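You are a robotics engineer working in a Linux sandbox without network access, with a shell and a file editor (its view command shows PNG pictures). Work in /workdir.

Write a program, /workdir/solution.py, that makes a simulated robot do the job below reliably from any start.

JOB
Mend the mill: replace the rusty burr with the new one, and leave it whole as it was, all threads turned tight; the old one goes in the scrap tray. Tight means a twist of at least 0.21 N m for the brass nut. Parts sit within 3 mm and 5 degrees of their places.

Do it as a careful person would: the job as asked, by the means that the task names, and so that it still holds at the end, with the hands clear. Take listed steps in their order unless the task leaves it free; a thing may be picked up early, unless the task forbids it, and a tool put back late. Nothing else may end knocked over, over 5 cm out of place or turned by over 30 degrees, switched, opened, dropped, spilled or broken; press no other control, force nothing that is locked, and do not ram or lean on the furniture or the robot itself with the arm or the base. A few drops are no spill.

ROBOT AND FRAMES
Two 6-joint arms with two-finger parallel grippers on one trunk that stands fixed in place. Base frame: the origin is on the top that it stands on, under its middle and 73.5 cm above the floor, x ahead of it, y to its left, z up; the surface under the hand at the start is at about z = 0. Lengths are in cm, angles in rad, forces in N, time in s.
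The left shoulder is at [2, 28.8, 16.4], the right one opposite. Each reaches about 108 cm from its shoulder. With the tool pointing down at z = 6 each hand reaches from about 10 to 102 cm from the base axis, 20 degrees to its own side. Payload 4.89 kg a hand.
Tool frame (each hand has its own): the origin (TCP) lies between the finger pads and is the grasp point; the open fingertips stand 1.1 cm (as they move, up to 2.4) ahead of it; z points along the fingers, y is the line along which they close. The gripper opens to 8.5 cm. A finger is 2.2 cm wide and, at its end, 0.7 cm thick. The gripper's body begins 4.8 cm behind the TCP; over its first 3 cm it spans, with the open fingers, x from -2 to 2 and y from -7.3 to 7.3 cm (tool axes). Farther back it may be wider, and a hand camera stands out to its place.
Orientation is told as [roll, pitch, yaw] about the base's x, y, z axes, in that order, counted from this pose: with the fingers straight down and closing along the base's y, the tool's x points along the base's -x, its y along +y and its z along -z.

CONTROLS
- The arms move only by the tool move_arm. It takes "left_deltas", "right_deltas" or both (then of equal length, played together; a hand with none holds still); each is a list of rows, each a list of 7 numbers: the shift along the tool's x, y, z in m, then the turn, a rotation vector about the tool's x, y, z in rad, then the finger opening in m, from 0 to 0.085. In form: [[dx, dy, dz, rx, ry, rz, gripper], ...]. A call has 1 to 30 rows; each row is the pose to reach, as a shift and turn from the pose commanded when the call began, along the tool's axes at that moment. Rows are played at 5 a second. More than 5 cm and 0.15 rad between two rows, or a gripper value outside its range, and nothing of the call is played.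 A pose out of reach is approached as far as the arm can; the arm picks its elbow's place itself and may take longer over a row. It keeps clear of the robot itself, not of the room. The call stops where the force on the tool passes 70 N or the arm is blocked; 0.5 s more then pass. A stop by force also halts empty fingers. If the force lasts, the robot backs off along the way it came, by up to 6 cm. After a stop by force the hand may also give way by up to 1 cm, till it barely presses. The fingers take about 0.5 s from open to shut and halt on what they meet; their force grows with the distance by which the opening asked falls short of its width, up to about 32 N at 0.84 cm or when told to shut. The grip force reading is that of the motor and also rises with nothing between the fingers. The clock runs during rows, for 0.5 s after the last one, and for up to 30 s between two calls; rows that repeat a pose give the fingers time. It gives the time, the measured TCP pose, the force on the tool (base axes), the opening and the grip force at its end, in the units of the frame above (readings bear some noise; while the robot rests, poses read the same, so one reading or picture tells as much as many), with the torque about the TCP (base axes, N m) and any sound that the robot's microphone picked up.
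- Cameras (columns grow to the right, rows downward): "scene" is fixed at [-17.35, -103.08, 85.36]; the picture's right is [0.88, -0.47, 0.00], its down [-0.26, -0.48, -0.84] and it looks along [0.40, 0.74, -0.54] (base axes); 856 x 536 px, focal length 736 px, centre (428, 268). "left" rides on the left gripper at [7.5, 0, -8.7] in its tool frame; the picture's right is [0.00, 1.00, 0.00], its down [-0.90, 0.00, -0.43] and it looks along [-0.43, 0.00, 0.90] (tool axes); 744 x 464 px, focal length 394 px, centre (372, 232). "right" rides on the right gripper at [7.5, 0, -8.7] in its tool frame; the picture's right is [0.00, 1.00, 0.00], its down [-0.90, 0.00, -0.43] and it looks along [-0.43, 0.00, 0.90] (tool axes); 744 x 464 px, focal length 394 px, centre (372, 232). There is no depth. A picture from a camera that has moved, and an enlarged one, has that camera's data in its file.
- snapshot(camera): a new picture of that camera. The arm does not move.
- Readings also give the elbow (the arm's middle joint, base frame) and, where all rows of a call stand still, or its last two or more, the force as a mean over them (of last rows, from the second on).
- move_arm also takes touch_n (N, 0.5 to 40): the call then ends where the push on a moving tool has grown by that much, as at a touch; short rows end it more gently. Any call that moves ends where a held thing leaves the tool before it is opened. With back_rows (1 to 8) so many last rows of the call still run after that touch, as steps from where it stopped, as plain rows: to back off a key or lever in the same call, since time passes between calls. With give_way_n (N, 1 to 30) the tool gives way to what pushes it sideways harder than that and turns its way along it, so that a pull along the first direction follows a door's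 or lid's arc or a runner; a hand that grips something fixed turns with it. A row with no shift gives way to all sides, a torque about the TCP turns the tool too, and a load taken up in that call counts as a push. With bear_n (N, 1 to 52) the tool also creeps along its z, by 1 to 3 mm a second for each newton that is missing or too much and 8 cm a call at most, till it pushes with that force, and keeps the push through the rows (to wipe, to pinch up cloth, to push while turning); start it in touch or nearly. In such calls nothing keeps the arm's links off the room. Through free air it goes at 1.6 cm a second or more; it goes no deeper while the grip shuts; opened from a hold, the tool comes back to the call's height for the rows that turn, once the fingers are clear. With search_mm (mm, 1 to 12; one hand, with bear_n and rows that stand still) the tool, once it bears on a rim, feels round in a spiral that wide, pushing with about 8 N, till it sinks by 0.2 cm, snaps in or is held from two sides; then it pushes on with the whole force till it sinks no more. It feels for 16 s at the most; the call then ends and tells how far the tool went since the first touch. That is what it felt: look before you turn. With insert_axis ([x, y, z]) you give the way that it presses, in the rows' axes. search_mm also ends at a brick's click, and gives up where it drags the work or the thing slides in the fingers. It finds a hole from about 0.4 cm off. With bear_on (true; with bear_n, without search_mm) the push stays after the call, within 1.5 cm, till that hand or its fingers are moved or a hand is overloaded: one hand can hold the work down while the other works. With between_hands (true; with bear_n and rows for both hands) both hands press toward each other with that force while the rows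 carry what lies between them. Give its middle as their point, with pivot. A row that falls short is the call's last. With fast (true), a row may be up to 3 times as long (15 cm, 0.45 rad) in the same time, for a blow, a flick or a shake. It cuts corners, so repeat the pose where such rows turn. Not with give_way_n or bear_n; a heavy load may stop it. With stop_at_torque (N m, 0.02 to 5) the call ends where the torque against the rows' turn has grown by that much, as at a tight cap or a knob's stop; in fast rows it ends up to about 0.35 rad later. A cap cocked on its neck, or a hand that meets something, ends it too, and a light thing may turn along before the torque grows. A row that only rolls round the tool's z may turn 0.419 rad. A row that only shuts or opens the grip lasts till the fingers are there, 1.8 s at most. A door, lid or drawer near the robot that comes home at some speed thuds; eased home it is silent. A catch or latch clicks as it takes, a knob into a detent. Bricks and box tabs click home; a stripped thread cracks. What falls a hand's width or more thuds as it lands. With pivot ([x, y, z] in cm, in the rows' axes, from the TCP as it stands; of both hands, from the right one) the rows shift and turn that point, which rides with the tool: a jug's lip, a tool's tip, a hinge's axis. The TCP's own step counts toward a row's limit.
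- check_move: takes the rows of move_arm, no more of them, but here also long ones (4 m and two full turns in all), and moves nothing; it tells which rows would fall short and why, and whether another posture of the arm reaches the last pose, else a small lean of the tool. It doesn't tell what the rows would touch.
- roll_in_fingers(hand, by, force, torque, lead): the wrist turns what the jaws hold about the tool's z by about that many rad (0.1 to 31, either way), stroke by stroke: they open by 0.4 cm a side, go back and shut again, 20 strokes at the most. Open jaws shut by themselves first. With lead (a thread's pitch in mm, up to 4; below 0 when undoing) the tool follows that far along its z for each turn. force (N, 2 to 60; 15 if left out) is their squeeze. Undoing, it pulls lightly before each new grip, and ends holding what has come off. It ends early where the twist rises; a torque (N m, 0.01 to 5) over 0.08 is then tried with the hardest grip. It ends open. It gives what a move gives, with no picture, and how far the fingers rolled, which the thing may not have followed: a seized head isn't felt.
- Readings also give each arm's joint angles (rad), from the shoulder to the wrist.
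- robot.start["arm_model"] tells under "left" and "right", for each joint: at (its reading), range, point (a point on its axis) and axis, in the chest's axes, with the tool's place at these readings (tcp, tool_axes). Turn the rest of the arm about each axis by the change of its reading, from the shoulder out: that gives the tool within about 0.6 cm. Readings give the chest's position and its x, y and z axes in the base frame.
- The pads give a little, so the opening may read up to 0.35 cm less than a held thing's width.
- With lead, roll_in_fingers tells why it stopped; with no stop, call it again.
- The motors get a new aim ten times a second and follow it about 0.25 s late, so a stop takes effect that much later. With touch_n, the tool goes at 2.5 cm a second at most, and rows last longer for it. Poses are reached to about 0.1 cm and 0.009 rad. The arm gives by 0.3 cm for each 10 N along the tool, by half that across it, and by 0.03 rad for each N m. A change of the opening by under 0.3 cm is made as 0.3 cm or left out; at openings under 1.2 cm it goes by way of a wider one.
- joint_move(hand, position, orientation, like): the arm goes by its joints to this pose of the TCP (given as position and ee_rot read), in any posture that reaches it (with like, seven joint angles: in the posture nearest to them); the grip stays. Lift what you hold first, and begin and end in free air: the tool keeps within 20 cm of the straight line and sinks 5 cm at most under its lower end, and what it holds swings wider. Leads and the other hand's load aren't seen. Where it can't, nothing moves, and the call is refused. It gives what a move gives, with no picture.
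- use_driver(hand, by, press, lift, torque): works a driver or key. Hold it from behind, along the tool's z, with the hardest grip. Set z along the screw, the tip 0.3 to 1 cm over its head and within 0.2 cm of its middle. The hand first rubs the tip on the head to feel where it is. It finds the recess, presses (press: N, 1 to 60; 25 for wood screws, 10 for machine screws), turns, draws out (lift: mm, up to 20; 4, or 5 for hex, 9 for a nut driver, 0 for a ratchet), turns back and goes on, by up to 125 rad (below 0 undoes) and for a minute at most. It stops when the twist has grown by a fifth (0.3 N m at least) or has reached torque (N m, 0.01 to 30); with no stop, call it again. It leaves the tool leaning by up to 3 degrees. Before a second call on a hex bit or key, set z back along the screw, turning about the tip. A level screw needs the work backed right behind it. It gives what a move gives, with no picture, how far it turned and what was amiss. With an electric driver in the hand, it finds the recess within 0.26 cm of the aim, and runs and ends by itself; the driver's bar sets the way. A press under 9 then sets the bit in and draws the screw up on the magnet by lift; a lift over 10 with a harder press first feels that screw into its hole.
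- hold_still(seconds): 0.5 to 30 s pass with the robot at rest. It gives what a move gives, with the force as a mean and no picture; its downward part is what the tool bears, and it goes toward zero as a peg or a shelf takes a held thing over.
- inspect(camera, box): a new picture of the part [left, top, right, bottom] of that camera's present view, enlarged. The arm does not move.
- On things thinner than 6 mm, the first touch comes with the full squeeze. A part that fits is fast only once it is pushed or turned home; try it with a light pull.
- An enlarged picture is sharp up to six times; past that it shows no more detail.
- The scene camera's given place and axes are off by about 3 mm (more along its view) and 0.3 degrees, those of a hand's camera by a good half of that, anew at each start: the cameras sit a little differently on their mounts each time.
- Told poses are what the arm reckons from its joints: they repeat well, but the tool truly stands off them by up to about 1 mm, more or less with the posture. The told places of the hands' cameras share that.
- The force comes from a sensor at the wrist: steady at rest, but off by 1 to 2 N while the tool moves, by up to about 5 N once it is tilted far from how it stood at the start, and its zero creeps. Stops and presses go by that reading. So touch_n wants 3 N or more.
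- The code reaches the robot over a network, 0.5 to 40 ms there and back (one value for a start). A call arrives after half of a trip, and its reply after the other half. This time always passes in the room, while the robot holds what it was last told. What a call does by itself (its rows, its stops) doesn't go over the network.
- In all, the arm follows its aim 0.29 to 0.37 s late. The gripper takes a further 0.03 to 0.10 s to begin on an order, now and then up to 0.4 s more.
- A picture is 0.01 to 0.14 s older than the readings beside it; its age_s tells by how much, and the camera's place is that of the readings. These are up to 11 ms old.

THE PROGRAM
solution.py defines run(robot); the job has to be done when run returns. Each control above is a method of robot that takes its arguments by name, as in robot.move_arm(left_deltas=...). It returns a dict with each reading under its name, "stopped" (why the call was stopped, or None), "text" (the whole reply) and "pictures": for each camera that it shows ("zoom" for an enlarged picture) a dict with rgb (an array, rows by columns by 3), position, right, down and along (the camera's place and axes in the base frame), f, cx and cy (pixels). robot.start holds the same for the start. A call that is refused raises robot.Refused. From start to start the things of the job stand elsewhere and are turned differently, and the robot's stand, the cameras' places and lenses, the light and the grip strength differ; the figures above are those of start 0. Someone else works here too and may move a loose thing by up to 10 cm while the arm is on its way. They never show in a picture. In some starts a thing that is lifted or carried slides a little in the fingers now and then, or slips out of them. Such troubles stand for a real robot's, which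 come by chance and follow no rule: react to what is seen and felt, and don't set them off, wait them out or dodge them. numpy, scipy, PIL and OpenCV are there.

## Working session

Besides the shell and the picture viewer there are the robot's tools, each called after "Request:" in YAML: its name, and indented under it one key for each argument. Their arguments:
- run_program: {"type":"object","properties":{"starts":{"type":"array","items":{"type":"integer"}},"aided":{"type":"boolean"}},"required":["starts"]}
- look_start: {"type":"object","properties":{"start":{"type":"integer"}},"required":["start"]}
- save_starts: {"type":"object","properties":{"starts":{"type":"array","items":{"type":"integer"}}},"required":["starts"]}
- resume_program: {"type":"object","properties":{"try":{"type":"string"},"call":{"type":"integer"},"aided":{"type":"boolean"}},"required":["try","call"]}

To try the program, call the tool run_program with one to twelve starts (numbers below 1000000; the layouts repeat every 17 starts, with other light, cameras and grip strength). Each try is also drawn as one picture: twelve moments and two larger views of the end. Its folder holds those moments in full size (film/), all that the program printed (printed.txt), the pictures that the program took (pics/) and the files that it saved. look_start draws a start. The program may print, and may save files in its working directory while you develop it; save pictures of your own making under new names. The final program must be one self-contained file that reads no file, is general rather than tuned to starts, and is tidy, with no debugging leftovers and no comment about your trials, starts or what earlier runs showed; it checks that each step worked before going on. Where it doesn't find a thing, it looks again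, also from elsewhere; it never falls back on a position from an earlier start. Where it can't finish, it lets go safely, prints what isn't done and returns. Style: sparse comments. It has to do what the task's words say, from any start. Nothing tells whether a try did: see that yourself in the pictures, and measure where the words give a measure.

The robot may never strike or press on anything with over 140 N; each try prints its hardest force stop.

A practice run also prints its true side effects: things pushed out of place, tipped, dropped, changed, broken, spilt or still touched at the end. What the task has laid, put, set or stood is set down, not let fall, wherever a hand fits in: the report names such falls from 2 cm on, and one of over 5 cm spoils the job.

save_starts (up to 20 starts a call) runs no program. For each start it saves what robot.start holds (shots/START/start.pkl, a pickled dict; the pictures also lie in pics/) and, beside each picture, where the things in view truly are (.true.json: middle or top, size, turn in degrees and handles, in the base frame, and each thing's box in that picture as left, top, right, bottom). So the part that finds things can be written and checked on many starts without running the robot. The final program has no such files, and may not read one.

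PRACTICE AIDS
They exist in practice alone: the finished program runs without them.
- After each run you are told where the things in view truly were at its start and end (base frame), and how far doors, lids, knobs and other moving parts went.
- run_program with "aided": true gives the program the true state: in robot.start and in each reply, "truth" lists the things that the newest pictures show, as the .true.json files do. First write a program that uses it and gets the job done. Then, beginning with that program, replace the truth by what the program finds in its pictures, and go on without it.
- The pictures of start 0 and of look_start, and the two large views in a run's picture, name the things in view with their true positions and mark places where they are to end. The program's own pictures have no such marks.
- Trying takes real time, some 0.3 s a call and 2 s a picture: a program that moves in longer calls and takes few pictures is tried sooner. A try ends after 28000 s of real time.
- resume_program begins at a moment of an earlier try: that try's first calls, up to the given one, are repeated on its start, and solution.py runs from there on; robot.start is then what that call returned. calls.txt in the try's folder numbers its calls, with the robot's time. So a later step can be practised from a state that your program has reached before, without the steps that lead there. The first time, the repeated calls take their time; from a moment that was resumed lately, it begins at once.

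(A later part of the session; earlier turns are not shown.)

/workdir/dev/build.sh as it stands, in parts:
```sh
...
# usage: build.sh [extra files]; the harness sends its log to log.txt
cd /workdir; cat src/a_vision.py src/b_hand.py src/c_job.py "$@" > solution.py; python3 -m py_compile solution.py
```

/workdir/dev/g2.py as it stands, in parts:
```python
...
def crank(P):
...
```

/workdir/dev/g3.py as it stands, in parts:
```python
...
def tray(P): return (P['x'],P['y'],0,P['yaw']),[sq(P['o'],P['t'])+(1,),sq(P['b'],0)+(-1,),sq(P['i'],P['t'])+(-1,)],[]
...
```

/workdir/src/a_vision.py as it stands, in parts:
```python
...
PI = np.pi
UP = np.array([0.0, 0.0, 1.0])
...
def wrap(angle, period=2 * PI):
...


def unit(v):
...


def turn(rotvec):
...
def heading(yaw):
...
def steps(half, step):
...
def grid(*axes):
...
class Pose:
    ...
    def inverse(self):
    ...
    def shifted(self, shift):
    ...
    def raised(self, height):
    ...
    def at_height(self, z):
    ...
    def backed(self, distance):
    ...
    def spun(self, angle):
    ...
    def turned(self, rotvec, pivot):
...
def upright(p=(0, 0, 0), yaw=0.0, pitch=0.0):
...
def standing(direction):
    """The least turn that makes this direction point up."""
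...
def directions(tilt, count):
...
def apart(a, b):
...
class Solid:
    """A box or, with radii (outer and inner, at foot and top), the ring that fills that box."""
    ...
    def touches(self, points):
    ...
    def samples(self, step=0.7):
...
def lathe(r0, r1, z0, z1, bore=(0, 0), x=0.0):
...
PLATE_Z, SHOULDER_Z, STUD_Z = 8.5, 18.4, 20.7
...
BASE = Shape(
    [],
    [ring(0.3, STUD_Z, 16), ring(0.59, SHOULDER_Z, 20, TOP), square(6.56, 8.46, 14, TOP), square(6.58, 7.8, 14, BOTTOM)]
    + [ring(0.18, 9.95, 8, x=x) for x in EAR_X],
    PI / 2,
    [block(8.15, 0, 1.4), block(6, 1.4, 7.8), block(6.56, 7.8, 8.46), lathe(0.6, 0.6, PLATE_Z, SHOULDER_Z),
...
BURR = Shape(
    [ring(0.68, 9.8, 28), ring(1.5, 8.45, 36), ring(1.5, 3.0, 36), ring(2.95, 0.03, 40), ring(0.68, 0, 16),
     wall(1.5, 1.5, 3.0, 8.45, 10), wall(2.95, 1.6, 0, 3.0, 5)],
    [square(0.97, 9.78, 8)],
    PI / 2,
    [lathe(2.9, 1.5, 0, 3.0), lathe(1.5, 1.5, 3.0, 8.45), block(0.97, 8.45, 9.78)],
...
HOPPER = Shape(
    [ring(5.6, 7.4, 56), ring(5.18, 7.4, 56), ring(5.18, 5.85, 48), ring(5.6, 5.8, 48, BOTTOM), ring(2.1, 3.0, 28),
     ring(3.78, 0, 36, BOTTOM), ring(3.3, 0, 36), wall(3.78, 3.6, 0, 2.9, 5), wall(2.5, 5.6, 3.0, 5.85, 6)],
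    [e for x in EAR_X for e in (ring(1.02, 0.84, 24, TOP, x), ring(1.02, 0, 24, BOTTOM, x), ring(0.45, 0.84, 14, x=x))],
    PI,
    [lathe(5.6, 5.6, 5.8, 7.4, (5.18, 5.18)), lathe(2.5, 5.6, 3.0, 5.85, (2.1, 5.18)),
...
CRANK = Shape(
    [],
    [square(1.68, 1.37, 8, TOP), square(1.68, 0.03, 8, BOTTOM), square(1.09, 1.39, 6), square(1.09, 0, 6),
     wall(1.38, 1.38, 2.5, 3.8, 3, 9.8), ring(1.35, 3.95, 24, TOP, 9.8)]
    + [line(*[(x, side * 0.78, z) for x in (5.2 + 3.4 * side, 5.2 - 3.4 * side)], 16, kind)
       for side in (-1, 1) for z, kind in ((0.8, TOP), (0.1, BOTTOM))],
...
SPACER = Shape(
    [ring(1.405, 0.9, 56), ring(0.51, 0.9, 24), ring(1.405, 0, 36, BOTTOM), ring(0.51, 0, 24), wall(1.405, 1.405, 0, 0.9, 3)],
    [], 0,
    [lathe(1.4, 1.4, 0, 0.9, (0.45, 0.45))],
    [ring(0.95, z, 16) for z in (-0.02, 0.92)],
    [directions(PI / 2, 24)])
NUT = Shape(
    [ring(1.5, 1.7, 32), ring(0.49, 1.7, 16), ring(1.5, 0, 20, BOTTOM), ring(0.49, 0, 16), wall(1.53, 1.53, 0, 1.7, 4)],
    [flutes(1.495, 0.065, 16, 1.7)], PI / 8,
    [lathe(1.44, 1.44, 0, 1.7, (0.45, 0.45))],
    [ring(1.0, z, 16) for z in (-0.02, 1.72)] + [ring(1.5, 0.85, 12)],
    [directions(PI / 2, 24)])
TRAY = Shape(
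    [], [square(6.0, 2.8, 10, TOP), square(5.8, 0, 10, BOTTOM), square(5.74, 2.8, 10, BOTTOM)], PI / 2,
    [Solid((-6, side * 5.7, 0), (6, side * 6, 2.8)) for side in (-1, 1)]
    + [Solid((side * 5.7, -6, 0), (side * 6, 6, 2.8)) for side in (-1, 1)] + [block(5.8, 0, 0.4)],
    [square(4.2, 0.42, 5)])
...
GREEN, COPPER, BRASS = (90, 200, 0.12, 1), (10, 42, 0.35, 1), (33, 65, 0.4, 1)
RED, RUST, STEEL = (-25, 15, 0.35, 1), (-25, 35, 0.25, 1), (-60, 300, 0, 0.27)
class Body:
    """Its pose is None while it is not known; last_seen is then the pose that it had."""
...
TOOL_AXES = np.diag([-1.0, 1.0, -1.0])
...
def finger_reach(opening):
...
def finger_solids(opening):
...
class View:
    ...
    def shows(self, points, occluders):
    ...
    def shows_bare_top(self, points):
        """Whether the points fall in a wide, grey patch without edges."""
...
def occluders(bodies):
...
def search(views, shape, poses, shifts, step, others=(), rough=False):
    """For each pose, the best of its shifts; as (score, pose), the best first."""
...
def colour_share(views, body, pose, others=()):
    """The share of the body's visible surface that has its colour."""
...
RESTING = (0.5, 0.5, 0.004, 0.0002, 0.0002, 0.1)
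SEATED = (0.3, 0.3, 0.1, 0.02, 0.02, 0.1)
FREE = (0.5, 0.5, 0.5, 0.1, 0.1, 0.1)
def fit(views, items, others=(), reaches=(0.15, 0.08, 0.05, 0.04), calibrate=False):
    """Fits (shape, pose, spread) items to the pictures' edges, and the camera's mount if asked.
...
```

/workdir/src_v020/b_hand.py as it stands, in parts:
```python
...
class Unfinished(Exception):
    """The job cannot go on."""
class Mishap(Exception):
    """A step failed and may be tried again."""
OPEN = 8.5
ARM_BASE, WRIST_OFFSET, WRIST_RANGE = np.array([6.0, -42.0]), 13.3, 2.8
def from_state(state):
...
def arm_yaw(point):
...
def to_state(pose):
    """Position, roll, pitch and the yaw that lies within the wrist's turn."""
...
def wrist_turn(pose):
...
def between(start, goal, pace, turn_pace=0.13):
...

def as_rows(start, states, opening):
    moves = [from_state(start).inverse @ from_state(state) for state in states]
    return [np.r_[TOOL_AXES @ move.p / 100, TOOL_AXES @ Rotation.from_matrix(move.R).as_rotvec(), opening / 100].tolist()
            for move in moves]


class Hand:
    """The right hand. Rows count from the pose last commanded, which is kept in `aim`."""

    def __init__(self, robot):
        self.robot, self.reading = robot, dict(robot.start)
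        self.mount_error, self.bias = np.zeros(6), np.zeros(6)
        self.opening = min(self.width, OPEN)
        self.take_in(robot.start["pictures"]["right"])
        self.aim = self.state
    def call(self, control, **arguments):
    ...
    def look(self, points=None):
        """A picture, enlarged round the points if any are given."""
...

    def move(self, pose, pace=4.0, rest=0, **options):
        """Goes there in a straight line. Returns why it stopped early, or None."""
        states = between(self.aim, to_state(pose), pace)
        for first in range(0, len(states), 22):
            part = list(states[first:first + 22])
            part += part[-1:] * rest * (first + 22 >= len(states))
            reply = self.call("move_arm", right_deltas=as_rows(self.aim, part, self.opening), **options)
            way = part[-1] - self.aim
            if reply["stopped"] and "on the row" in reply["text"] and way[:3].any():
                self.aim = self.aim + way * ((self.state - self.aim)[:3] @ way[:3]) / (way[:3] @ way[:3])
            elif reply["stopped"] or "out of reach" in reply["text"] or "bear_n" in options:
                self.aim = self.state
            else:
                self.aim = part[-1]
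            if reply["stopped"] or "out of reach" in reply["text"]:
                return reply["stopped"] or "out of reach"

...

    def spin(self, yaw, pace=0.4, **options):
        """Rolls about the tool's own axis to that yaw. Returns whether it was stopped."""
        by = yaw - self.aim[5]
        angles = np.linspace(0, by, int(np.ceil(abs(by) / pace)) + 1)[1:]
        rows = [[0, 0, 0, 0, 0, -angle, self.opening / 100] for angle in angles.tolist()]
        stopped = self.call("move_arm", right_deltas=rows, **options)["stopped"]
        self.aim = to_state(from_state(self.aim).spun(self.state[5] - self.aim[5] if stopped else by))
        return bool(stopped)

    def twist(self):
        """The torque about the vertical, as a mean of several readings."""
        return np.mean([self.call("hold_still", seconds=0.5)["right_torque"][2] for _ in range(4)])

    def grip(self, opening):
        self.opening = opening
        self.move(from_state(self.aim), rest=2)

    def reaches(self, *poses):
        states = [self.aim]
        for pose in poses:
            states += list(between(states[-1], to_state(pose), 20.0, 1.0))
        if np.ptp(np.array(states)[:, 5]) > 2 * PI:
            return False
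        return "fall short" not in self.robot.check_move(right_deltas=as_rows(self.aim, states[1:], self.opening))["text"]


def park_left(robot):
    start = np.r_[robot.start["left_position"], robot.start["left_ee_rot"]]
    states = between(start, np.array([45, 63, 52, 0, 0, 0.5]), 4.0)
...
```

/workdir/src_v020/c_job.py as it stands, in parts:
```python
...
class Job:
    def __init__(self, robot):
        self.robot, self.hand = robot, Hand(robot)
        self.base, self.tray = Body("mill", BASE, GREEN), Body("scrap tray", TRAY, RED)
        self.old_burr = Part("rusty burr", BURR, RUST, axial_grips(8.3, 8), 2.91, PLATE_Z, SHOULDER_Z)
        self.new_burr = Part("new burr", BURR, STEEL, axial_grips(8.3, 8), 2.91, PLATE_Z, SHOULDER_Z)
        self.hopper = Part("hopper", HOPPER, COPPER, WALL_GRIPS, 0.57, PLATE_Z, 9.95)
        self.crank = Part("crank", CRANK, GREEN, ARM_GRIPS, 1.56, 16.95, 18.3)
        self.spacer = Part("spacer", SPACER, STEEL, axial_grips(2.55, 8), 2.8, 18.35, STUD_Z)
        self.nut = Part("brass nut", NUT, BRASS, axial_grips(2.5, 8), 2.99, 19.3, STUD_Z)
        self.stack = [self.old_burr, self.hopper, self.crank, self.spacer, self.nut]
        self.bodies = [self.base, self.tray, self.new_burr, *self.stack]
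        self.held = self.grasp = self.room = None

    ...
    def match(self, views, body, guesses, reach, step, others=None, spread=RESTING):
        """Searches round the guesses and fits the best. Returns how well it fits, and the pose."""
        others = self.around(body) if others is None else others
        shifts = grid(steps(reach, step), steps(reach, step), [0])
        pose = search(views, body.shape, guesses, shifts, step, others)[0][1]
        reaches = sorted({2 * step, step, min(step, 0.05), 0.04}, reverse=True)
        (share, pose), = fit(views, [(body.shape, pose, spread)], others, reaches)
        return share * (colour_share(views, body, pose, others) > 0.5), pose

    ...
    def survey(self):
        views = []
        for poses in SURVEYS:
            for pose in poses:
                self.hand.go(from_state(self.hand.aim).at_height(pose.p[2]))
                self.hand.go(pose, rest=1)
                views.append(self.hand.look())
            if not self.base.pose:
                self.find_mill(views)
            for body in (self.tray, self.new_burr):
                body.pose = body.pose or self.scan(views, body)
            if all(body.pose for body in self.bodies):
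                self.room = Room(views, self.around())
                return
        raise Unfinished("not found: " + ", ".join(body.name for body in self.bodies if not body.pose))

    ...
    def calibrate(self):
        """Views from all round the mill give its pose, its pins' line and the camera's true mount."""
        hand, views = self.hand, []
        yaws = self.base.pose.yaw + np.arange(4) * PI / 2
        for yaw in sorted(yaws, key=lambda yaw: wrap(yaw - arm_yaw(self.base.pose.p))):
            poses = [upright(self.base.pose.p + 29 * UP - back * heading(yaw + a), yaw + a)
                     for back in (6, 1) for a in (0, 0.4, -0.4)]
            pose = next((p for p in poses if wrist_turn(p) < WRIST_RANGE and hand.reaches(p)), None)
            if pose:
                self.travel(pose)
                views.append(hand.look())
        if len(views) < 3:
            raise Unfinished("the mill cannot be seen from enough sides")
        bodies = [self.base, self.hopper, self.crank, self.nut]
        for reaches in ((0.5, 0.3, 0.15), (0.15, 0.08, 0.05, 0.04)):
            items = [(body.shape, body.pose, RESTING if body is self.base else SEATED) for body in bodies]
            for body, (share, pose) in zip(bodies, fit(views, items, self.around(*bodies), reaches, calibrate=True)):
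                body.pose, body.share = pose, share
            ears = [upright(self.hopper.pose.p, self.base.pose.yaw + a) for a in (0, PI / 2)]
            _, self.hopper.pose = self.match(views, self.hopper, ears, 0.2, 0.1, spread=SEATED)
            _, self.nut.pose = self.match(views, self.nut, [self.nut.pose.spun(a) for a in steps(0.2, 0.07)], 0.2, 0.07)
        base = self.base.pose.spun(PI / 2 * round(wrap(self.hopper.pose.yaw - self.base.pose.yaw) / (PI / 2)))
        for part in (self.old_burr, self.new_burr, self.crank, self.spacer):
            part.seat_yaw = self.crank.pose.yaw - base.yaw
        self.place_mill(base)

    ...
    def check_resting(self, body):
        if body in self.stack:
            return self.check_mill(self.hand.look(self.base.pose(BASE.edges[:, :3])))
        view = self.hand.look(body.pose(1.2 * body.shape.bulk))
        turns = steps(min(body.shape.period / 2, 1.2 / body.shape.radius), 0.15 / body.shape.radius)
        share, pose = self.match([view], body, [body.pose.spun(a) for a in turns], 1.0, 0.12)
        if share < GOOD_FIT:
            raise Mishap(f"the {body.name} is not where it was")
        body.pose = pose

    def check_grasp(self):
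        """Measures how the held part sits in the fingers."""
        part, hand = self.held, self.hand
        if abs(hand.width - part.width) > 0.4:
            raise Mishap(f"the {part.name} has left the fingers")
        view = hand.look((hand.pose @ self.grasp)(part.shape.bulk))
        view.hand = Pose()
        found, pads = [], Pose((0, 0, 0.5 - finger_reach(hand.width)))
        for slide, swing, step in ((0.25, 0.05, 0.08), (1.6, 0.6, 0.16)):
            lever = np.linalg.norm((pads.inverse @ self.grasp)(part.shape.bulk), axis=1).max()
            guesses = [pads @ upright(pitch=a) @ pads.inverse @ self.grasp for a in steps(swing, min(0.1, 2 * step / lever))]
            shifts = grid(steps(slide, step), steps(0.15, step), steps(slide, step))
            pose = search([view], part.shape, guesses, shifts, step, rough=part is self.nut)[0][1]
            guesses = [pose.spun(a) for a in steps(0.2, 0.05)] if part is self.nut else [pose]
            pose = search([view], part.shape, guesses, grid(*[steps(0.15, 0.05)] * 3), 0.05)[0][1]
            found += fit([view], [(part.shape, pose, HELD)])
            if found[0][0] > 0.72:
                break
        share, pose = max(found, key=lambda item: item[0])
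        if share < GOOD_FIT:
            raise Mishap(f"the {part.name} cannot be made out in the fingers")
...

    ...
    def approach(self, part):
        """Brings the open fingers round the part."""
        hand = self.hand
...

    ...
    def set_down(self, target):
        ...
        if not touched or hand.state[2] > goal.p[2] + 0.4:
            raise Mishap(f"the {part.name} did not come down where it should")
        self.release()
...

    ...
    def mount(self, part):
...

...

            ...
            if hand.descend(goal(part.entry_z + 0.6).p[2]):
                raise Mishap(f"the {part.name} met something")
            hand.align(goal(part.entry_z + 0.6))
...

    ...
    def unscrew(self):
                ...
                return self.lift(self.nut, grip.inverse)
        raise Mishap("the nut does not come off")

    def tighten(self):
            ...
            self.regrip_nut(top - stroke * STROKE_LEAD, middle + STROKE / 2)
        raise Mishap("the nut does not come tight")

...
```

```bash
cd /workdir && python3 - <<'E'
p='src/b_hand.py'; s=open(p).read()
a=s.index('def as_rows'); b=s.index('class Hand')
s=s[:a]+'''def as_rows(start, states, opening):
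    rows, previous = [], np.zeros(3)
    for state in states:
        move = from_state(start).inverse @ from_state(state)
        rotvec = Rotation.from_matrix(move.R).as_rotvec()
        previous = min(rotvec, rotvec - 2 * PI * unit(rotvec), key=lambda v: np.linalg.norm(v - previous))
        rows.append(np.r_[TOOL_AXES @ move.p / 100, TOOL_AXES @ previous, opening / 100].tolist())
    return rows


'''+s[b:]
a=s.index('    def move(self'); b=s.index('    def spin(')
s=s[:a]+'''    def play(self, states, rest=0, **options):
        """Plays the states as rows. Returns why that ended early, or None."""
        for first in range(0, len(states), 24):
            part = list(states[first:first + 24])
            part += part[-1:] * rest * (first + 24 >= len(states))
            reply = self.call("move_arm", right_deltas=as_rows(self.aim, part, self.opening), **options)
            ended = reply["stopped"] or ("out of reach" if "out of reach" in reply["text"] else None)
            way = part[-1] - self.aim
            if not ended:
                self.aim = part[-1]
            elif "touch_n" in options and "on the row" in reply["text"] and way[:3].any():
                self.aim = self.aim + way * ((self.state - self.aim)[:3] @ way[:3]) / (way[:3] @ way[:3])
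            else:
                self.aim = self.state
            if ended:
                return ended

    def go(self, *poses, pace=3.0, rest=1):
        """Through free air by straight legs. The aim is then drawn toward where the hand came to stand."""
        states = [self.aim]
        for pose in poses:
            if len(poses) == 1 or np.abs(to_state(pose) - states[-1]).max() > 0.02:
                states += list(between(states[-1], to_state(pose), pace))
        ended = self.play(states[1:], rest)
        if ended:
            raise Mishap(ended)
        self.aim += 0.4 * (self.state - self.aim)

    def align(self, pose, tolerance=0.05):
        """Goes there, and corrects until the hand stands that close sideways."""
        self.go(pose, pace=2.0)
        for _ in range(5):
            miss = to_state(pose) - self.state
            if np.linalg.norm(miss[:2]) < tolerance:
                return
            self.go(from_state(self.aim + 0.8 * miss))

    def feel(self, shift, push=4.0, pace=0.3):
        """A slow, straight move. Returns whether a touch ended it."""
        ended = self.play(between(self.aim, self.aim + np.r_[shift, 0, 0, 0], pace), touch_n=push)
        if ended and ("left the tool" in ended or "out of reach" in ended):
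            raise Mishap(ended)
        return bool(ended)

    def descend(self, z, push=4.0):
        return self.feel((z - self.aim[2]) * UP, push)

'''+s[b:]
s=s.replace('''        self.opening = opening
        self.move(from_state(self.aim), rest=2)''','''        self.opening = min(opening, OPEN)
        self.play([self.aim], rest=2)''')
s=s.replace('''        if np.ptp(np.array(states)[:, 5]) > 2 * PI:
            return False
        return "fall short" not in self.robot.check_move(right_deltas=as_rows(self.aim, states[1:], self.opening))["text"]
''','''        try:
            return "fall short" not in self.robot.check_move(right_deltas=as_rows(self.aim, states[1:], self.opening))["text"]
        except self.robot.Refused:
            return False
''')
open(p,'w').write(s)
E
cat > src/c_room.py <<'E'

# ---------------------------------------------------------------- free space

@lru_cache(maxsize=None)
def hand_bulk(opening, step=1.5):
    body = [Solid((-2, -7.3, 4.8), (2, 7.3, 5)), lathe(4.4, 4.4, 6.5, 7), lathe(3.2, 3.2, 6.5, 12, x=-8),
            lathe(4.4, 4.4, 12, 12.5)]
    fingers = finger_solids(opening)
    return np.vstack([solid.samples(step) for solid in fingers[:4]]
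                     + [solid.samples(step + 0.5) for solid in fingers[4:] + body])


def wrist_bulk(hand):
    centre = hand.backed(18.5).p
    forward, left = heading(arm_yaw(centre) + np.array([0, PI / 2]))
    joint = centre - 10 * unit(np.cross(left, hand.R[:, 2]))
    links = np.array([centre, joint, joint - 6.5 * left, joint - WRIST_OFFSET * left,
                      joint - WRIST_OFFSET * left - 8 * forward + 1.5 * UP])
    return (links[:, None] + 4.5 * directions(PI / 2, 6) - 5 * np.sin(hand.tilt) * UP).reshape(-1, 3)


def collides(points, bodies):
    for body in bodies:
        local = body.pose.inverse(points[np.linalg.norm(points - body.middle, axis=1) < body.shape.extent + 0.3])
        if len(local) and any(solid.touches(local) for solid in body.shape.solids):
            return True
    return points[:, 2].min() < -0.05


class Relief:
    """The heights of the bodies on the table, on a grid."""

    LOW, HIGH = np.array([-5, -60, 0]), np.array([80, 50, 60])

    def __init__(self, step):
        self.step, self.size = step, ((self.HIGH - self.LOW) / step).astype(int)
        self.ground = self.heights = np.zeros(self.size[:2])

    def index(self, points):
        cells = np.clip(np.round((points - self.LOW) / self.step).astype(int), 0, self.size - 1)
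        return tuple(np.moveaxis(cells, -1, 0))

    def furnish(self, bodies):
        self.heights = self.ground.copy()
        for body in bodies:
            points = body.pose(body.shape.fine)
            np.maximum.at(self.heights, self.index(points)[:2], points[:, 2])

    def landing(self, points):
        """By how much each set of points has to rise to rest on the relief."""
        return (self.heights[self.index(points)[:2]] - points[..., 2]).max(-1)


class Room(Relief):
    """Where the table is bare, and how far any point is from what stands on it."""

    CLUTTER_HEIGHT, TRUNK_X, TRUNK_HEIGHT = 28, 9, 12

    def __init__(self, views, bodies):
        super().__init__(1)
        cells = grid(np.arange(self.size[0]), np.arange(self.size[1]), [0]) + self.LOW
        seen, bare = np.zeros((2, len(cells)), bool)
        for view in views:
            shown = view.shows(cells, occluders(bodies))
            seen, bare = seen | shown, bare | shown & view.shows_bare_top(cells)
        clutter = cv2.morphologyEx(np.uint8(seen & ~bare).reshape(self.size[:2]), cv2.MORPH_OPEN, np.ones((5, 5)))
        self.ground = np.where(clutter, self.CLUTTER_HEIGHT, -1.0)
        trunk = self.ground[:self.TRUNK_X - self.LOW[0]]
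        trunk[:] = trunk.clip(self.TRUNK_HEIGHT)
        self.bare, self.distance = bare.reshape(self.size[:2]), None
        self.furnish(bodies)

    def furnish(self, bodies):
        super().furnish(bodies)
        self.distance = distance_transform_edt(np.arange(self.size[2]) > self.heights[..., None] + 0.5)

    def clearance(self, hand, bulk):
        return self.distance[self.index(np.vstack([hand(bulk), wrist_bulk(hand)]))].min()

    def clear_height(self, hand, bulk, margin):
        """The least height, from the hand's own upward, at which it keeps that margin."""
        x, y, z = self.index(np.vstack([hand(bulk), wrist_bulk(hand)]))
        rises = np.arange(max(1, 47 - hand.p[2]), dtype=int)
        clear = self.distance[x, y, np.minimum(z + rises[:, None], self.size[2] - 1)].min(1) >= margin
        return hand.p[2] + max(rises[clear].min(initial=rises[-1]), margin - 1.5 - hand(bulk)[:, 2].min())

    def bare_margins(self, points):
        return distance_transform_edt(self.bare)[self.index(points)[:2]].min(-1)

    def avoid(self, points):
        self.bare[self.index(points)[:2]] = False


# ---------------------------------------------------------------- finding

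def match(views, body, guesses, reach, step, others, spread=RESTING):
    """Searches round the guesses and fits the best. Returns how well it fits, and the pose."""
    shifts = grid(steps(reach, step), steps(reach, step), [0])
    pose = search(views, body.shape, guesses, shifts, step, others)[0][1]
    reaches = sorted({2 * step, step, min(step, 0.05), 0.04}, reverse=True)
    (share, pose), = fit(views, [(body.shape, pose, spread)], others, reaches)
    return share * (colour_share(views, body, pose, others) > 0.4), pose


def spins(shape, pose, step):
    return [pose.spun(a) for a in np.arange(0, shape.period or 0.01, min(2 * step / shape.radius, 0.2))]


def attitudes(shape, ups, step):
    """The turns of the shape, about a step apart at its ends, in which one of these directions points up."""
    found = []
    for up in ups:
        span = 2 * PI * np.hypot(*up[:2]) if shape.round else shape.period if up[2] == 1 else 2 * PI
        count = max(1, int(np.ceil(span / min(3 * step / shape.extent, 0.5))))
        whole = 2 * PI if shape.round else span
        found += [turn(k * whole / count * UP) @ standing(up) for k in range(count)]
    return found


def resting_ups(shape):
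    return np.vstack([rest[:1] if shape.round else rest for rest in shape.rests])


def leaning_ups(shape):
    tilts = np.linspace(0, PI, 10)
    return np.vstack([directions(tilt, 1 if shape.round else 1 + int(15 * np.sin(tilt))) for tilt in tilts])


def scan(views, body, ups, centres, others, step=0.4, reach=4.0):
    """Tries the body at rest on the table or on the others, round each centre; as (score, pose), the best first."""
    shape, relief, found = body.shape, Relief(step), []
    relief.furnish(others)
    shifts = grid(steps(reach, step), steps(reach, step), [0])
    probes = shape.bulk[::1 + len(shape.bulk) // 250]
    for rotation, centre in itertools.product(attitudes(shape, ups, step), centres):
        pose = Pose((centre - rotation @ shape.middle) * (1, 1, 0), rotation)
        rises = relief.landing(pose(probes) + shifts[:, None])
        level = np.median(rises)
        found += search(views, shape, [pose.raised(level)], shifts + (rises - level)[:, None] * UP, step, others,
                        rough=shape.round)
    return sorted(found, key=lambda item: -item[0])


def distinct(views, body, found, others, count):
    """The best few that lie apart and show the body's colour."""
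    kept = []
    for score, pose in found[:60]:
        if (score > 0.2 and len(kept) < count and colour_share(views, body, pose, others) > 0.3
                and all(apart(pose(body.shape.middle), other(body.shape.middle)) > 3 for other in kept)):
            kept.append(pose)
    return kept


def refine(views, body, pose, others):
    """Climbs to the pose that fits best, in any attitude. Returns how well it fits, and the pose."""
    shape, nudges = body.shape, np.vstack([np.zeros(3), np.eye(3), -np.eye(3)])
    for step in (0.4, 0.4, 0.4, 0.2, 0.2, 0.2, 0.1, 0.1):
        poses = [pose.turned(nudge * min(2 * step / shape.extent, 0.25), pose(shape.middle)) for nudge in nudges]
        pose = search(views, shape, poses, grid(*[steps(3 * step, step)] * 3), step, others, rough=shape.round)[0][1]
    return match(views, body, spins(shape, pose, 0.05) if shape.round else [pose], 0.1, 0.1, others, FREE)
E
cat > src/d_job.py <<'E'


# ---------------------------------------------------------------- grips

class Grip:
    """The hand's pose in a part's frame. Only a plain grip will do for fitting the part."""

    def __init__(self, pose, width, play=1.9, cost=0.0, plain=True):
        self.pose, self.width, self.cost, self.plain = pose, width, cost, plain
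        self.opening = min(width + play, OPEN)


class Faces:
    """Two opposite faces, that far apart along each frame's y, from low to high along its z."""

    def __init__(self, frames, width, low, high):
        self.frames, self.width, self.low, self.high = frames, width, low, high

    def grips(self):
        reach, length = finger_reach(self.width), self.high - self.low
        contact = np.linspace(self.low, self.high, 12)[:, None] * UP
        for pitch, x, depth in grid(steps(2.6, 0.26), steps(0.9, 0.45), np.arange(0, 2, 0.3)):
            hand = upright(contact.mean(0), pitch=pitch) @ Pose((x, 0, reach - depth))
            across, _, along = hand.inverse(contact).T
            bite = length * np.mean((np.abs(across) < 1) & (along > -reach))
            if bite >= min(0.9, 0.6 * length):
                cost = abs(x) - 2 * min(bite, 1.5) - depth
                yield from (Grip(frame @ hand, self.width, 1.2, cost, False) for frame in self.frames)


def round_about(count, x=0.0, y=0.0):
    return [upright((x, 0, 0), k * 2 * PI / count) @ Pose((0, y, 0)) for k in range(count)]


def both_ways(frames):
    return [frame.spun(a) for frame in frames for a in (0, PI)]


class Part(Body):
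    """Heights are of its foot on the mill: at its seat, and where it has to find its way in."""

    def __init__(self, name, shape, colour, seat_z, entry_z, plain, faces):
        super().__init__(name, shape, colour)
        self.seat_z, self.entry_z, self.faces = seat_z, entry_z, faces
        frames, height = plain
        self.grips = [Grip(frame.raised(height), faces[0].width) for frame in frames]
        self.seat_yaw = self.rise = 0.0

    def best_rest(self, grip):
        """How the part is best laid down from this grip: a cost, and the direction in it that points up."""
        ups = np.vstack(self.shape.rests)
        ranks = np.repeat(np.arange(len(self.shape.rests)), [len(rest) for rest in self.shape.rests])
        tilts = np.arccos(np.clip(ups @ grip.pose.R[:, 2], -1, 1))
        hand, own = grip.pose(hand_bulk(round(grip.opening, 1), 4.0)) @ ups.T, self.shape.bulk[::3] @ ups.T
        costs = 10 * ranks + 3 * tilts ** 2 + 60 * (tilts > MAX_TILT) + 40 * np.maximum(own.min(0) - hand.min(0), 0)
        return costs.min(), ups[costs.argmin()]


def burr(name, colour):
    return Part(name, BURR, colour, PLATE_Z, SHOULDER_Z, (round_about(8), 8.3), [Faces(round_about(24), 2.98, 3.6, 6.6)])


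def upper_parts():
    arm = both_ways([Pose((4.2, 0, 0))])
    return [
        Part("hopper", HOPPER, COPPER, PLATE_Z, 9.95, (both_ways(round_about(2, y=5.33)), 8.33),
             [Faces(both_ways(round_about(16, y=5.33)), 0.57, 5.9, 7.4), Faces(round_about(2), 7.45, 0.2, 2.6)]),
        Part("crank", CRANK, GREEN, 16.95, 18.3, (arm, 2.5),
             [Faces(arm, 1.58, 0.1, 0.8), Faces(round_about(16, x=9.8), 2.76, 2.4, 3.9)]),
        Part("spacer", SPACER, STEEL, 18.35, STUD_Z, (round_about(8), 2.52), [Faces(round_about(24), 2.85, 0, 0.9)]),
        Part("brass nut", NUT, BRASS, 19.3, STUD_Z, (round_about(8), 2.5), [Faces(round_about(24), 3.08, 0, 1.7)])]


# ---------------------------------------------------------------- the job

SURVEYS = [[upright((33, y, 46), 0, 0.3) for y in (-24, -7, 8)],
           [upright((38, 4, 44), 1.3, 0.3), upright((34, -14, 46), -1.3, 0.3), upright((42, -8, 46), 0, 0.1)]]
TILES = grid(np.arange(12, 66, 8), np.arange(-48, 41, 8), [0])
PECKS = np.vstack([np.zeros(3), 0.09 * directions(PI / 2, 5), 0.18 * directions(PI / 2, 7)])
HELD = (0.5, 0.1, 0.5, 0.03, 0.15, 0.05)
NUT_LEAD, NUT_TORQUE, STROKE = 0.125 / (2 * PI), 0.33, 5.4
GOOD_FIT, CLEAR, MAX_TILT, MAX_TRIES = 0.45, 3.0, 1.05, 8


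class Job:
    def __init__(self, robot):
        self.robot, self.hand = robot, Hand(robot)
        self.base, self.tray = Body("mill", BASE, GREEN), Body("scrap tray", TRAY, RED)
        self.old_burr, self.new_burr = burr("rusty burr", RUST), burr("new burr", STEEL)
        self.hopper, self.crank, self.spacer, self.nut = upper = upper_parts()
        self.stack, self.wanted = [self.old_burr, *upper], [self.new_burr, *upper]
        self.bodies = [self.base, self.tray, self.new_burr, *self.stack]
        self.held = self.grip = self.grasp = self.room = None
        self.sure = self.calibrated = self.scrapped = self.tight = False
        self.tries, self.chance = 0, np.random.default_rng(0)

    # ---- where things are

    def around(self, *left_out):
        if self.held:
            self.held.pose = self.hand.pose @ self.grasp
        return [body for body in self.bodies if body.pose and body not in left_out]

    def seat(self, part):
        return upright(self.base.pose.p * (1, 1, 0) + (part.seat_z + part.rise) * UP, self.base.pose.yaw + part.seat_yaw)

    def seats(self, part):
        return [self.seat(part).spun(a) for a in np.arange(0, 2 * PI - 0.01, max(part.shape.period, PI / 4))]

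    def place_mill(self, pose):
        self.base.pose = pose
        for part in self.stack:
            part.pose = self.seat(part)

    def on_shaft(self, part):
        return apart(part.pose.p, self.base.pose.p) < 2.2

    def on_mill(self, part):
        return apart(part.pose(part.shape.bulk), self.base.pose.p).min() < 7.5

    def is_seated(self, part):
        seat, period = self.seat(part), part.shape.period
        return (apart(part.pose.p, seat.p) < 0.35 and part.pose.tilt < 0.08
                and abs(part.pose.p[2] - part.seat_z) < (1.1 if part is self.nut else 0.3)
                and (period < 1 or abs(wrap(part.pose.yaw - seat.yaw, period)) < 0.075))

    def lose(self, body):
        if body in self.stack:
            self.stack.remove(body)
        for lost in [body] + self.stack * (body is self.base):
            lost.lose()
        return Mishap(f"the {body.name} is not where it was")

    def settle(self, body, pose):
        """Notes where the body was found."""
        if body is self.base:
            if body.last_seen:
                pose = pose.spun(PI / 2 * round(wrap(body.last_seen.yaw - pose.yaw) / (PI / 2)))
            return self.place_mill(pose)
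        if body in (self.spacer, self.nut) and pose.tilt > PI / 2:
            pose = pose.turned(PI * pose.R[:, 0], pose(body.shape.middle))
        body.pose = pose
        if body is not self.tray and self.is_seated(body):
            body.rise = max(0.0, pose.p[2] - body.seat_z) * (body is self.nut)
            self.stack.append(body)

    # ---- looking

    def overview(self, poses):
        views = []
        for pose in poses:
            self.hand.go(from_state(self.hand.aim).at_height(pose.p[2]), pose, pace=4.0)
            views.append(self.hand.look())
        return views

    def look_round(self, point, height, points=None, yaws=None):
        hand, views, middle = self.hand, [], arm_yaw(point)
        hand.opening = hand.opening if self.held else OPEN
        self.room.furnish(self.around(self.held))
        turns = np.sort(wrap(yaws - middle)) if yaws is not None else np.array([-2.0, 0, 2.0])
        for yaw in middle + turns[::1 if hand.aim[5] < middle else -1]:
            poses = [upright(point + height * UP - back * heading(yaw + a), yaw + a)
                     for back in (5, 0, 10) for a in (0, 0.4, -0.4)]
            poses = [pose.at_height(self.room.clear_height(pose, self.bulk(), CLEAR)) for pose in poses]
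            pose = next((pose for pose in poses if wrist_turn(pose) < WRIST_RANGE and hand.reaches(pose)), None)
            if pose:
                self.travel(pose)
                views.append(hand.look(points))
        return views

    def survey(self):
        views = []
        for poses in SURVEYS:
            views += self.overview(poses)
            for body in [body for body in (self.base, self.tray, self.new_burr) if not body.pose]:
                others = self.around(body)
                for guess in distinct(views, body, scan(views, body, [UP], TILES, others), others, 3):
                    share, pose = match(views, body, spins(body.shape, guess.at_height(0), 0.2), 0.4, 0.2, others)
                    if share > 0.3 and not body.pose:
                        self.settle(body, pose)
                if body is self.base and body.pose:
                    turns = spins(CRANK, self.crank.pose, 0.4)
                    _, pose = match(views, self.crank, turns, 0.4, 0.2, self.around(self.crank))
                    self.crank.pose, self.crank.seat_yaw = pose, pose.yaw - body.pose.yaw
            if all(body.pose for body in self.bodies):
                self.room = Room(views, self.around())
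                return
        raise Mishap("not found: " + ", ".join(body.name for body in self.bodies if not body.pose))

    def calibrate(self):
        """Views from all round the mill give its pose, its pins' line and the camera's true mount."""
        views = self.look_round(self.base.pose.p, 29, yaws=self.base.pose.yaw + np.arange(4) * PI / 2)
        if len(views) < 3:
            raise Mishap("the mill cannot be seen from enough sides")
        bodies = base, hopper, crank, nut = self.base, self.hopper, self.crank, self.nut
        for reaches in ((0.5, 0.3, 0.15), (0.15, 0.08, 0.05, 0.04)):
            items = [(body.shape, body.pose, RESTING if body is base else SEATED) for body in bodies]
            shares, poses = zip(*fit(views, items, self.around(*bodies), reaches, calibrate=True))
            base.pose, hopper.pose, crank.pose, nut.pose = poses
            ears = [upright(hopper.pose.p, base.pose.yaw + a) for a in (0, PI / 2)]
            _, hopper.pose = match(views, hopper, ears, 0.2, 0.1, self.around(hopper), SEATED)
            _, nut.pose = match(views, nut, spins(NUT, nut.pose, 0.05), 0.2, 0.07, self.around(nut))
        if min(shares[:3]) < 0.35:
            self.hand.mount_error[:], self.room = 0, None
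            raise self.lose(base)
        pose = base.pose.spun(PI / 2 * round(wrap(hopper.pose.yaw - base.pose.yaw) / (PI / 2)))
        for part in (self.old_burr, self.new_burr, crank, self.spacer):
            part.seat_yaw = crank.pose.yaw - pose.yaw
        self.place_mill(pose)
        self.calibrated = True

    def guesses(self, views, body):
        """Likely poses of a lost body, from where it was last seen outward."""
        shape, others, last = body.shape, self.around(body), body.last_seen(body.shape.middle)
        cells = grid(steps(4, 0.8), steps(4, 0.8), [0])
        tiles = [tile for tile in sorted(TILES, key=lambda tile: apart(tile, last))
                 if not any(view.shows(tile + cells, []).all() and view.shows_bare_top(tile + cells).all() for view in views)]
        found = []
        if isinstance(body, Part) and apart(last, self.base.pose.p) < 9:
            heights = np.arange(body.seat_z, STUD_Z, 0.3) - self.seat(body).p[2]
            found = search(views, shape, spins(shape, self.seat(body), 0.4), grid(steps(0.4, 0.2), steps(0.4, 0.2), heights),
                           0.4, others, rough=shape.round)
        for batch in (tiles[:8], tiles[8:20], tiles[20:]):
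            found = sorted(found + scan(views, body, resting_ups(shape), batch, others), key=lambda item: -item[0])
            yield from distinct(views, body, found, others, 2)
            found = []

    def confirm(self, body, guess):
        """Looks at the guess from close by. Returns the body's pose, or None."""
        shape, others = body.shape, self.around(body)
        body.pose = guess
        middle = body.middle
        try:
            views = self.look_round(middle, 11 + shape.extent, middle + (shape.extent + 1.5) * directions(PI / 2, 8))
        finally:
            body.pose = None
        if len(views) < 2:
            return None
        options = []
        if isinstance(body, Part):
            options.append(refine(views, body, guess, others))
            if options[0][0] < 0.65:
                found = scan(views, body, leaning_ups(shape), [middle], others, reach=2.8)
                options += [refine(views, body, pose, others) for _, pose in found[:3]]
            guess = max(options, key=lambda item: item[0])[1]
        if guess.tilt < 0.15 and (guess.p[2] < 0.25 or not options):
            share, pose = match(views, body, spins(shape, upright(guess.p * (1, 1, 0), guess.yaw), 0.15), 0.8, 0.1, others)
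            options.append((share * 1.15, pose))
        share, pose = max(options, key=lambda item: item[0])
        return pose if share > GOOD_FIT else None

    def find(self, body):
        last = body.last_seen(body.shape.middle) * (1, 1, 0)
        for poses in (None, *SURVEYS):
            views = self.overview(poses) if poses else self.look_round(last, 33)
            for guess in self.guesses(views, body) if views else ():
                pose = self.confirm(body, guess)
                if pose:
                    return self.settle(body, pose)
        raise Unfinished(f"the {body.name} cannot be found")

    def check_mill(self):
        base = self.base
        view = self.hand.look(base.pose(BASE.edges[:, :3]))
        share, pose = match([view], base, [base.pose], 0.8, 0.1, self.around(base))
        if share < GOOD_FIT - 0.05:
            raise self.lose(base)
        if apart(pose.p, base.pose.p) < 0.2:
            pose = upright((pose.p + base.pose.p) / 2, base.pose.yaw + wrap(pose.yaw - base.pose.yaw) / 2)
        self.place_mill(pose)

    def check_resting(self, body):
        """Makes sure that the body is where it is thought to be, and notes its exact pose."""
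        seated, shape = body in self.stack, body.shape
        if seated:
            self.check_mill()
        view = self.hand.look(body.middle + 1.2 * (body.pose(shape.bulk) - body.middle))
        turns = steps(min(shape.period / 2, 1.2 / shape.radius), 0.15 / shape.radius)
        share, body.pose = match([view], body, [body.pose.spun(a) for a in turns], 1.0, 0.12, self.around(body))
        if share < GOOD_FIT or seated and not self.is_seated(body):
            raise self.lose(body)

    def check_grasp(self):
        """Measures how the held part sits in the fingers. Returns whether it sits well enough to be fitted."""
        part, hand = self.held, self.hand
        if hand.width < self.grip.width / 2:
            raise Mishap(f"the {part.name} has left the fingers")
        view = hand.look((hand.pose @ self.grasp)(part.shape.bulk))
        view.hand = Pose()
        found, pads = [], Pose((0, 0, 0.5 - finger_reach(hand.width)))
        for slide, swing, step in ((0.25, 0.05, 0.08), (1.6, 0.6, 0.16)):
            lever = np.linalg.norm((pads.inverse @ self.grasp)(part.shape.bulk), axis=1).max()
            guesses = [pads @ upright(pitch=a) @ pads.inverse @ self.grasp for a in steps(swing, min(0.1, 2 * step / lever))]
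            shifts = grid(steps(slide, step), steps(0.15, step), steps(slide, step))
            pose = search([view], part.shape, guesses, shifts, step, rough=part is self.nut)[0][1]
            guesses = [pose.spun(a) for a in steps(0.2, 0.05)] if part is self.nut else [pose]
            pose = search([view], part.shape, guesses, grid(*[steps(0.15, 0.05)] * 3), 0.05)[0][1]
            found += fit([view], [(part.shape, pose, HELD)])
            if found[0][0] > 0.65:
                break
        share, pose = max(found, key=lambda item: item[0])
        self.sure = share > 0.5 and abs(hand.width - self.grip.width) < 0.4
        if self.sure:
            self.grasp = pose
        return self.sure and self.grip.plain and self.grasp.tilt < 0.3

    # ---- getting about

    def bulk(self, opening=None):
        points = hand_bulk(round(opening or max(self.hand.width, self.hand.opening), 1))
        return np.vstack([points, self.grasp(self.held.shape.bulk[::3])]) if self.held else points

    def travel(self, goal):
        """Over whatever is in the way, and no higher than that takes."""
        hand, bulk = self.hand, self.bulk()
        margin = CLEAR + 3 * bool(self.held and not self.sure)
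        self.room.furnish(self.around(self.held))
        low = min(hand.aim[2], goal.p[2])
        start = to_state(from_state(hand.aim).at_height(low))
        way = np.vstack([start, between(start, to_state(goal.at_height(low)), 1.5)])
        needed = np.array([self.room.clear_height(from_state(state), bulk, margin) for state in way])
        needed[[0, -1]] = np.maximum(needed[[0, -1]], [hand.aim[2], goal.p[2]])
        heights = (needed - 2 * apart(way[:, None, :3], way[:, :3])).max(1)
        way[:, 2] = np.minimum(np.maximum.accumulate(heights), np.maximum.accumulate(heights[::-1])[::-1])
        corners = np.r_[True, np.abs(np.diff(way[:, 2], 2)) > 1e-3, True]
        hand.go(*map(from_state, way[corners]), goal, pace=3.4)

    def best_pose(self, poses, costs, bulk_of, allowed=lambda i: True):
        """The index of the hand pose within reach that best trades its cost against clearance, or None."""
        costs = costs + 2 * (self.tries - 1) * self.chance.random(len(poses))
        queue, missed = sorted((cost, False, i) for i, cost in enumerate(costs)), []
        while queue and len(missed) < 30:
            cost, judged, i = heapq.heappop(queue)
            pose = poses[i]
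            if not judged:
                if wrist_turn(pose) < WRIST_RANGE and allowed(i):
                    cost += 0.3 * wrist_turn(pose) + 3 * max(4 - self.room.clearance(pose, bulk_of(i)), 0)
                    heapq.heappush(queue, (cost, True, i))
            elif not any(apart(pose.p, other.p) < 3 and np.abs(pose.R - other.R).max() < 0.25 for other in missed):
                if self.hand.reaches(pose.at_height(max(pose.p[2] + 8, self.hand.aim[2])), pose.backed(9), pose):
                    return i
                missed.append(pose)

    # ---- taking and leaving parts

    def choose_grip(self, part):
        seated, others = part in self.stack, self.around(part)
        self.room.furnish(self.around(part, *(self.stack + [self.base]) * self.on_shaft(part)))

        def cost(grip):
            pose = part.pose @ grip.pose
            if not grip.plain:
                return grip.cost + 3 * pose.tilt ** 2 + part.best_rest(grip)[0]
            return min(0.5 * abs(to_state(seat @ grip.pose)[5] - to_state(pose)[5])
                       + 20 * (wrist_turn(seat @ grip.pose) > WRIST_RANGE) for seat in self.seats(part))

        def fits(grip):
            pose = part.pose @ grip.pose
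            return seated or not (collides(pose(hand_bulk(grip.opening, 0.4)), others + [part] * (not grip.plain)) or
                                  not grip.plain and collides(pose(hand_bulk(grip.width + 0.4, 0.4)), [part]))

        for family in (part.grips, (grip for faces in part.faces for grip in faces.grips())):
            grips = [grip for grip in family if (part.pose @ grip.pose).tilt < MAX_TILT]
            choice = self.best_pose([part.pose @ grip.pose for grip in grips], np.array([cost(grip) for grip in grips]),
                                    lambda i: hand_bulk(grips[i].opening), lambda i: fits(grips[i]))
            if choice is not None:
                return grips[choice]
        raise Mishap(f"the {part.name} cannot be taken hold of")

    def standoff(self, part, hand):
        return max(3.0, max(part.top, STUD_Z * self.on_shaft(part)) + 3.5 - hand.p[2])

    def approach(self, part):
        """Brings the open fingers round the part."""
        hand, self.grip = self.hand, self.choose_grip(part)
        goal, hand.opening = part.pose @ self.grip.pose, self.grip.opening
        standoff = self.standoff(part, goal)
        self.travel(goal.backed(standoff + 3.5))
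        self.check_resting(part)
        goal = part.pose @ self.grip.pose
        hand.align(goal.backed(standoff), 0.1)
        if hand.feel(-standoff * goal.R[:, 2]) and np.linalg.norm(hand.pose.p - goal.p) > 0.35:
            raise self.lose(part)

    def pinch(self, part):
        self.hand.grip(0)
        if abs(self.hand.width - self.grip.width) > 0.4:
            raise self.lose(part)

    def lift(self):
        hand, part = self.hand, self.held
        self.around()
        if self.on_shaft(part):
            shift = max(0.1, STUD_Z + 3 - part.pose(part.shape.bulk)[:, 2].min()) * UP
        else:
            shift = 3 * hand.pose.R[:, 2] / hand.pose.R[2, 2]
        if hand.feel(shift, push=18, pace=1.0):
            self.held = None
            raise self.lose(part)

    def take(self, part):
        """Returns whether the part then sits well enough to be fitted."""
        self.approach(part)
        if part is self.nut and part in self.stack:
            self.unscrew()
        else:
            self.pinch(part)
        self.held, self.grasp, part.rise = part, self.grip.pose.inverse, 0.0
        self.stack = [other for other in self.stack if other is not part]
        self.lift()
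        return self.check_grasp()

    def release(self, pose):
        part, hand = self.held, self.hand
        part.pose, self.held = pose, None
        hand.grip(self.grip.opening)
        hand.go(from_state(hand.aim).backed(self.standoff(part, hand.pose) + 3.5), pace=2.0, rest=2)

    def set_down(self, target):
        part, hand = self.held, self.hand
        self.travel(target.raised(2.0 if self.sure else 4.0) @ self.grasp.inverse)
        self.check_grasp()
        goal = target @ self.grasp.inverse
        if self.sure:
            hand.go(goal.raised(1.2), rest=0)
        if not hand.descend(goal.p[2] - (0.7 if self.sure else 3)) or self.sure and hand.state[2] > goal.p[2] + 0.8:
            self.room.avoid(target(part.shape.bulk))
            raise Mishap(f"the {part.name} did not come down where it should")
        self.release(target)
        if target.tilt > 0.01 or not self.sure:
            raise self.lose(part)
        self.check_resting(part)

    def lay_aside(self, part):
        """Sets the held part down on bare table near the mill, upright if the grip allows, off the burrs' ways."""
        self.room.furnish(self.around(part) + [Body("scrap", BURR, RUST, self.tray.pose)])
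        level = Pose(R=standing(part.best_rest(Grip(self.grasp.inverse, self.grip.width, 1.2))[1]))
        level = level.raised(-level(part.shape.fine)[:, 2].min()).shifted(level(part.shape.middle) * (-1, -1, 0))
        places = grid(np.arange(18, 54, 2), np.arange(-34, 30, 2), [0])
        places = places[places[:, 1] < 0.6 * places[:, 0]]
        ways = np.vstack([np.linspace(self.base.pose.p, body.pose.p, 12) for body in (self.tray, self.new_burr) if body.pose])
        place_costs = (0.15 * apart(places, self.base.pose.p) + 0.1 * apart(places, part.middle)
                       + 0.3 * np.maximum(part.shape.radius + 4 - apart(places[:, None], ways).min(1), 0))
        spots, costs = [], []
        for yaw in part.pose.yaw + np.arange(8) * PI / 4:
            spot = upright(yaw=yaw) @ level
            free = self.room.bare_margins(spot(part.shape.bulk[::5]) + places[:, None]) > 3
            spots += [spot.shifted(place) for place in places[free]]
            costs += list(place_costs[free] + 0.6 * abs(to_state(spot.shifted(part.middle) @ self.grasp.inverse)[5] - self.hand.aim[5]))
        bulk = self.bulk(self.grip.opening)
        choice = self.best_pose([spot @ self.grasp.inverse for spot in spots], np.array(costs), lambda i: bulk)
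        if choice is None:
            raise Mishap(f"there is no room for the {part.name}")
        self.set_down(spots[choice])

    def best_place(self, places, bias=0.0):
        """The index of the place for the held part that takes the least turn of the wrist."""
        poses, bulk = [place @ self.grasp.inverse for place in places], self.bulk(self.grip.opening)
        yaws = np.array([to_state(pose)[5] for pose in poses])
        choice = self.best_pose(poses, 0.6 * np.abs(yaws - self.hand.aim[5]) - bias * yaws, lambda i: bulk)
        if choice is None:
            raise Mishap(f"the place for the {self.held.name} is out of reach")
        return choice

    def scrap(self, part):
        if not self.take(part):
            return
        self.room.furnish(self.around(part, self.tray))
        places = [upright(self.tray.pose.p + 0.4 * UP, part.pose.yaw + k * PI / 4) for k in range(8)]
        place = places[self.best_place(places)]
        self.travel(place.raised(5.5) @ self.grasp.inverse)
        self.check_resting(self.tray)
        self.set_down(upright(self.tray.pose.p + 0.4 * UP, place.yaw))
        self.scrapped = True

    def mount(self, part):
        hand = self.hand
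        if not self.take(part):
            return
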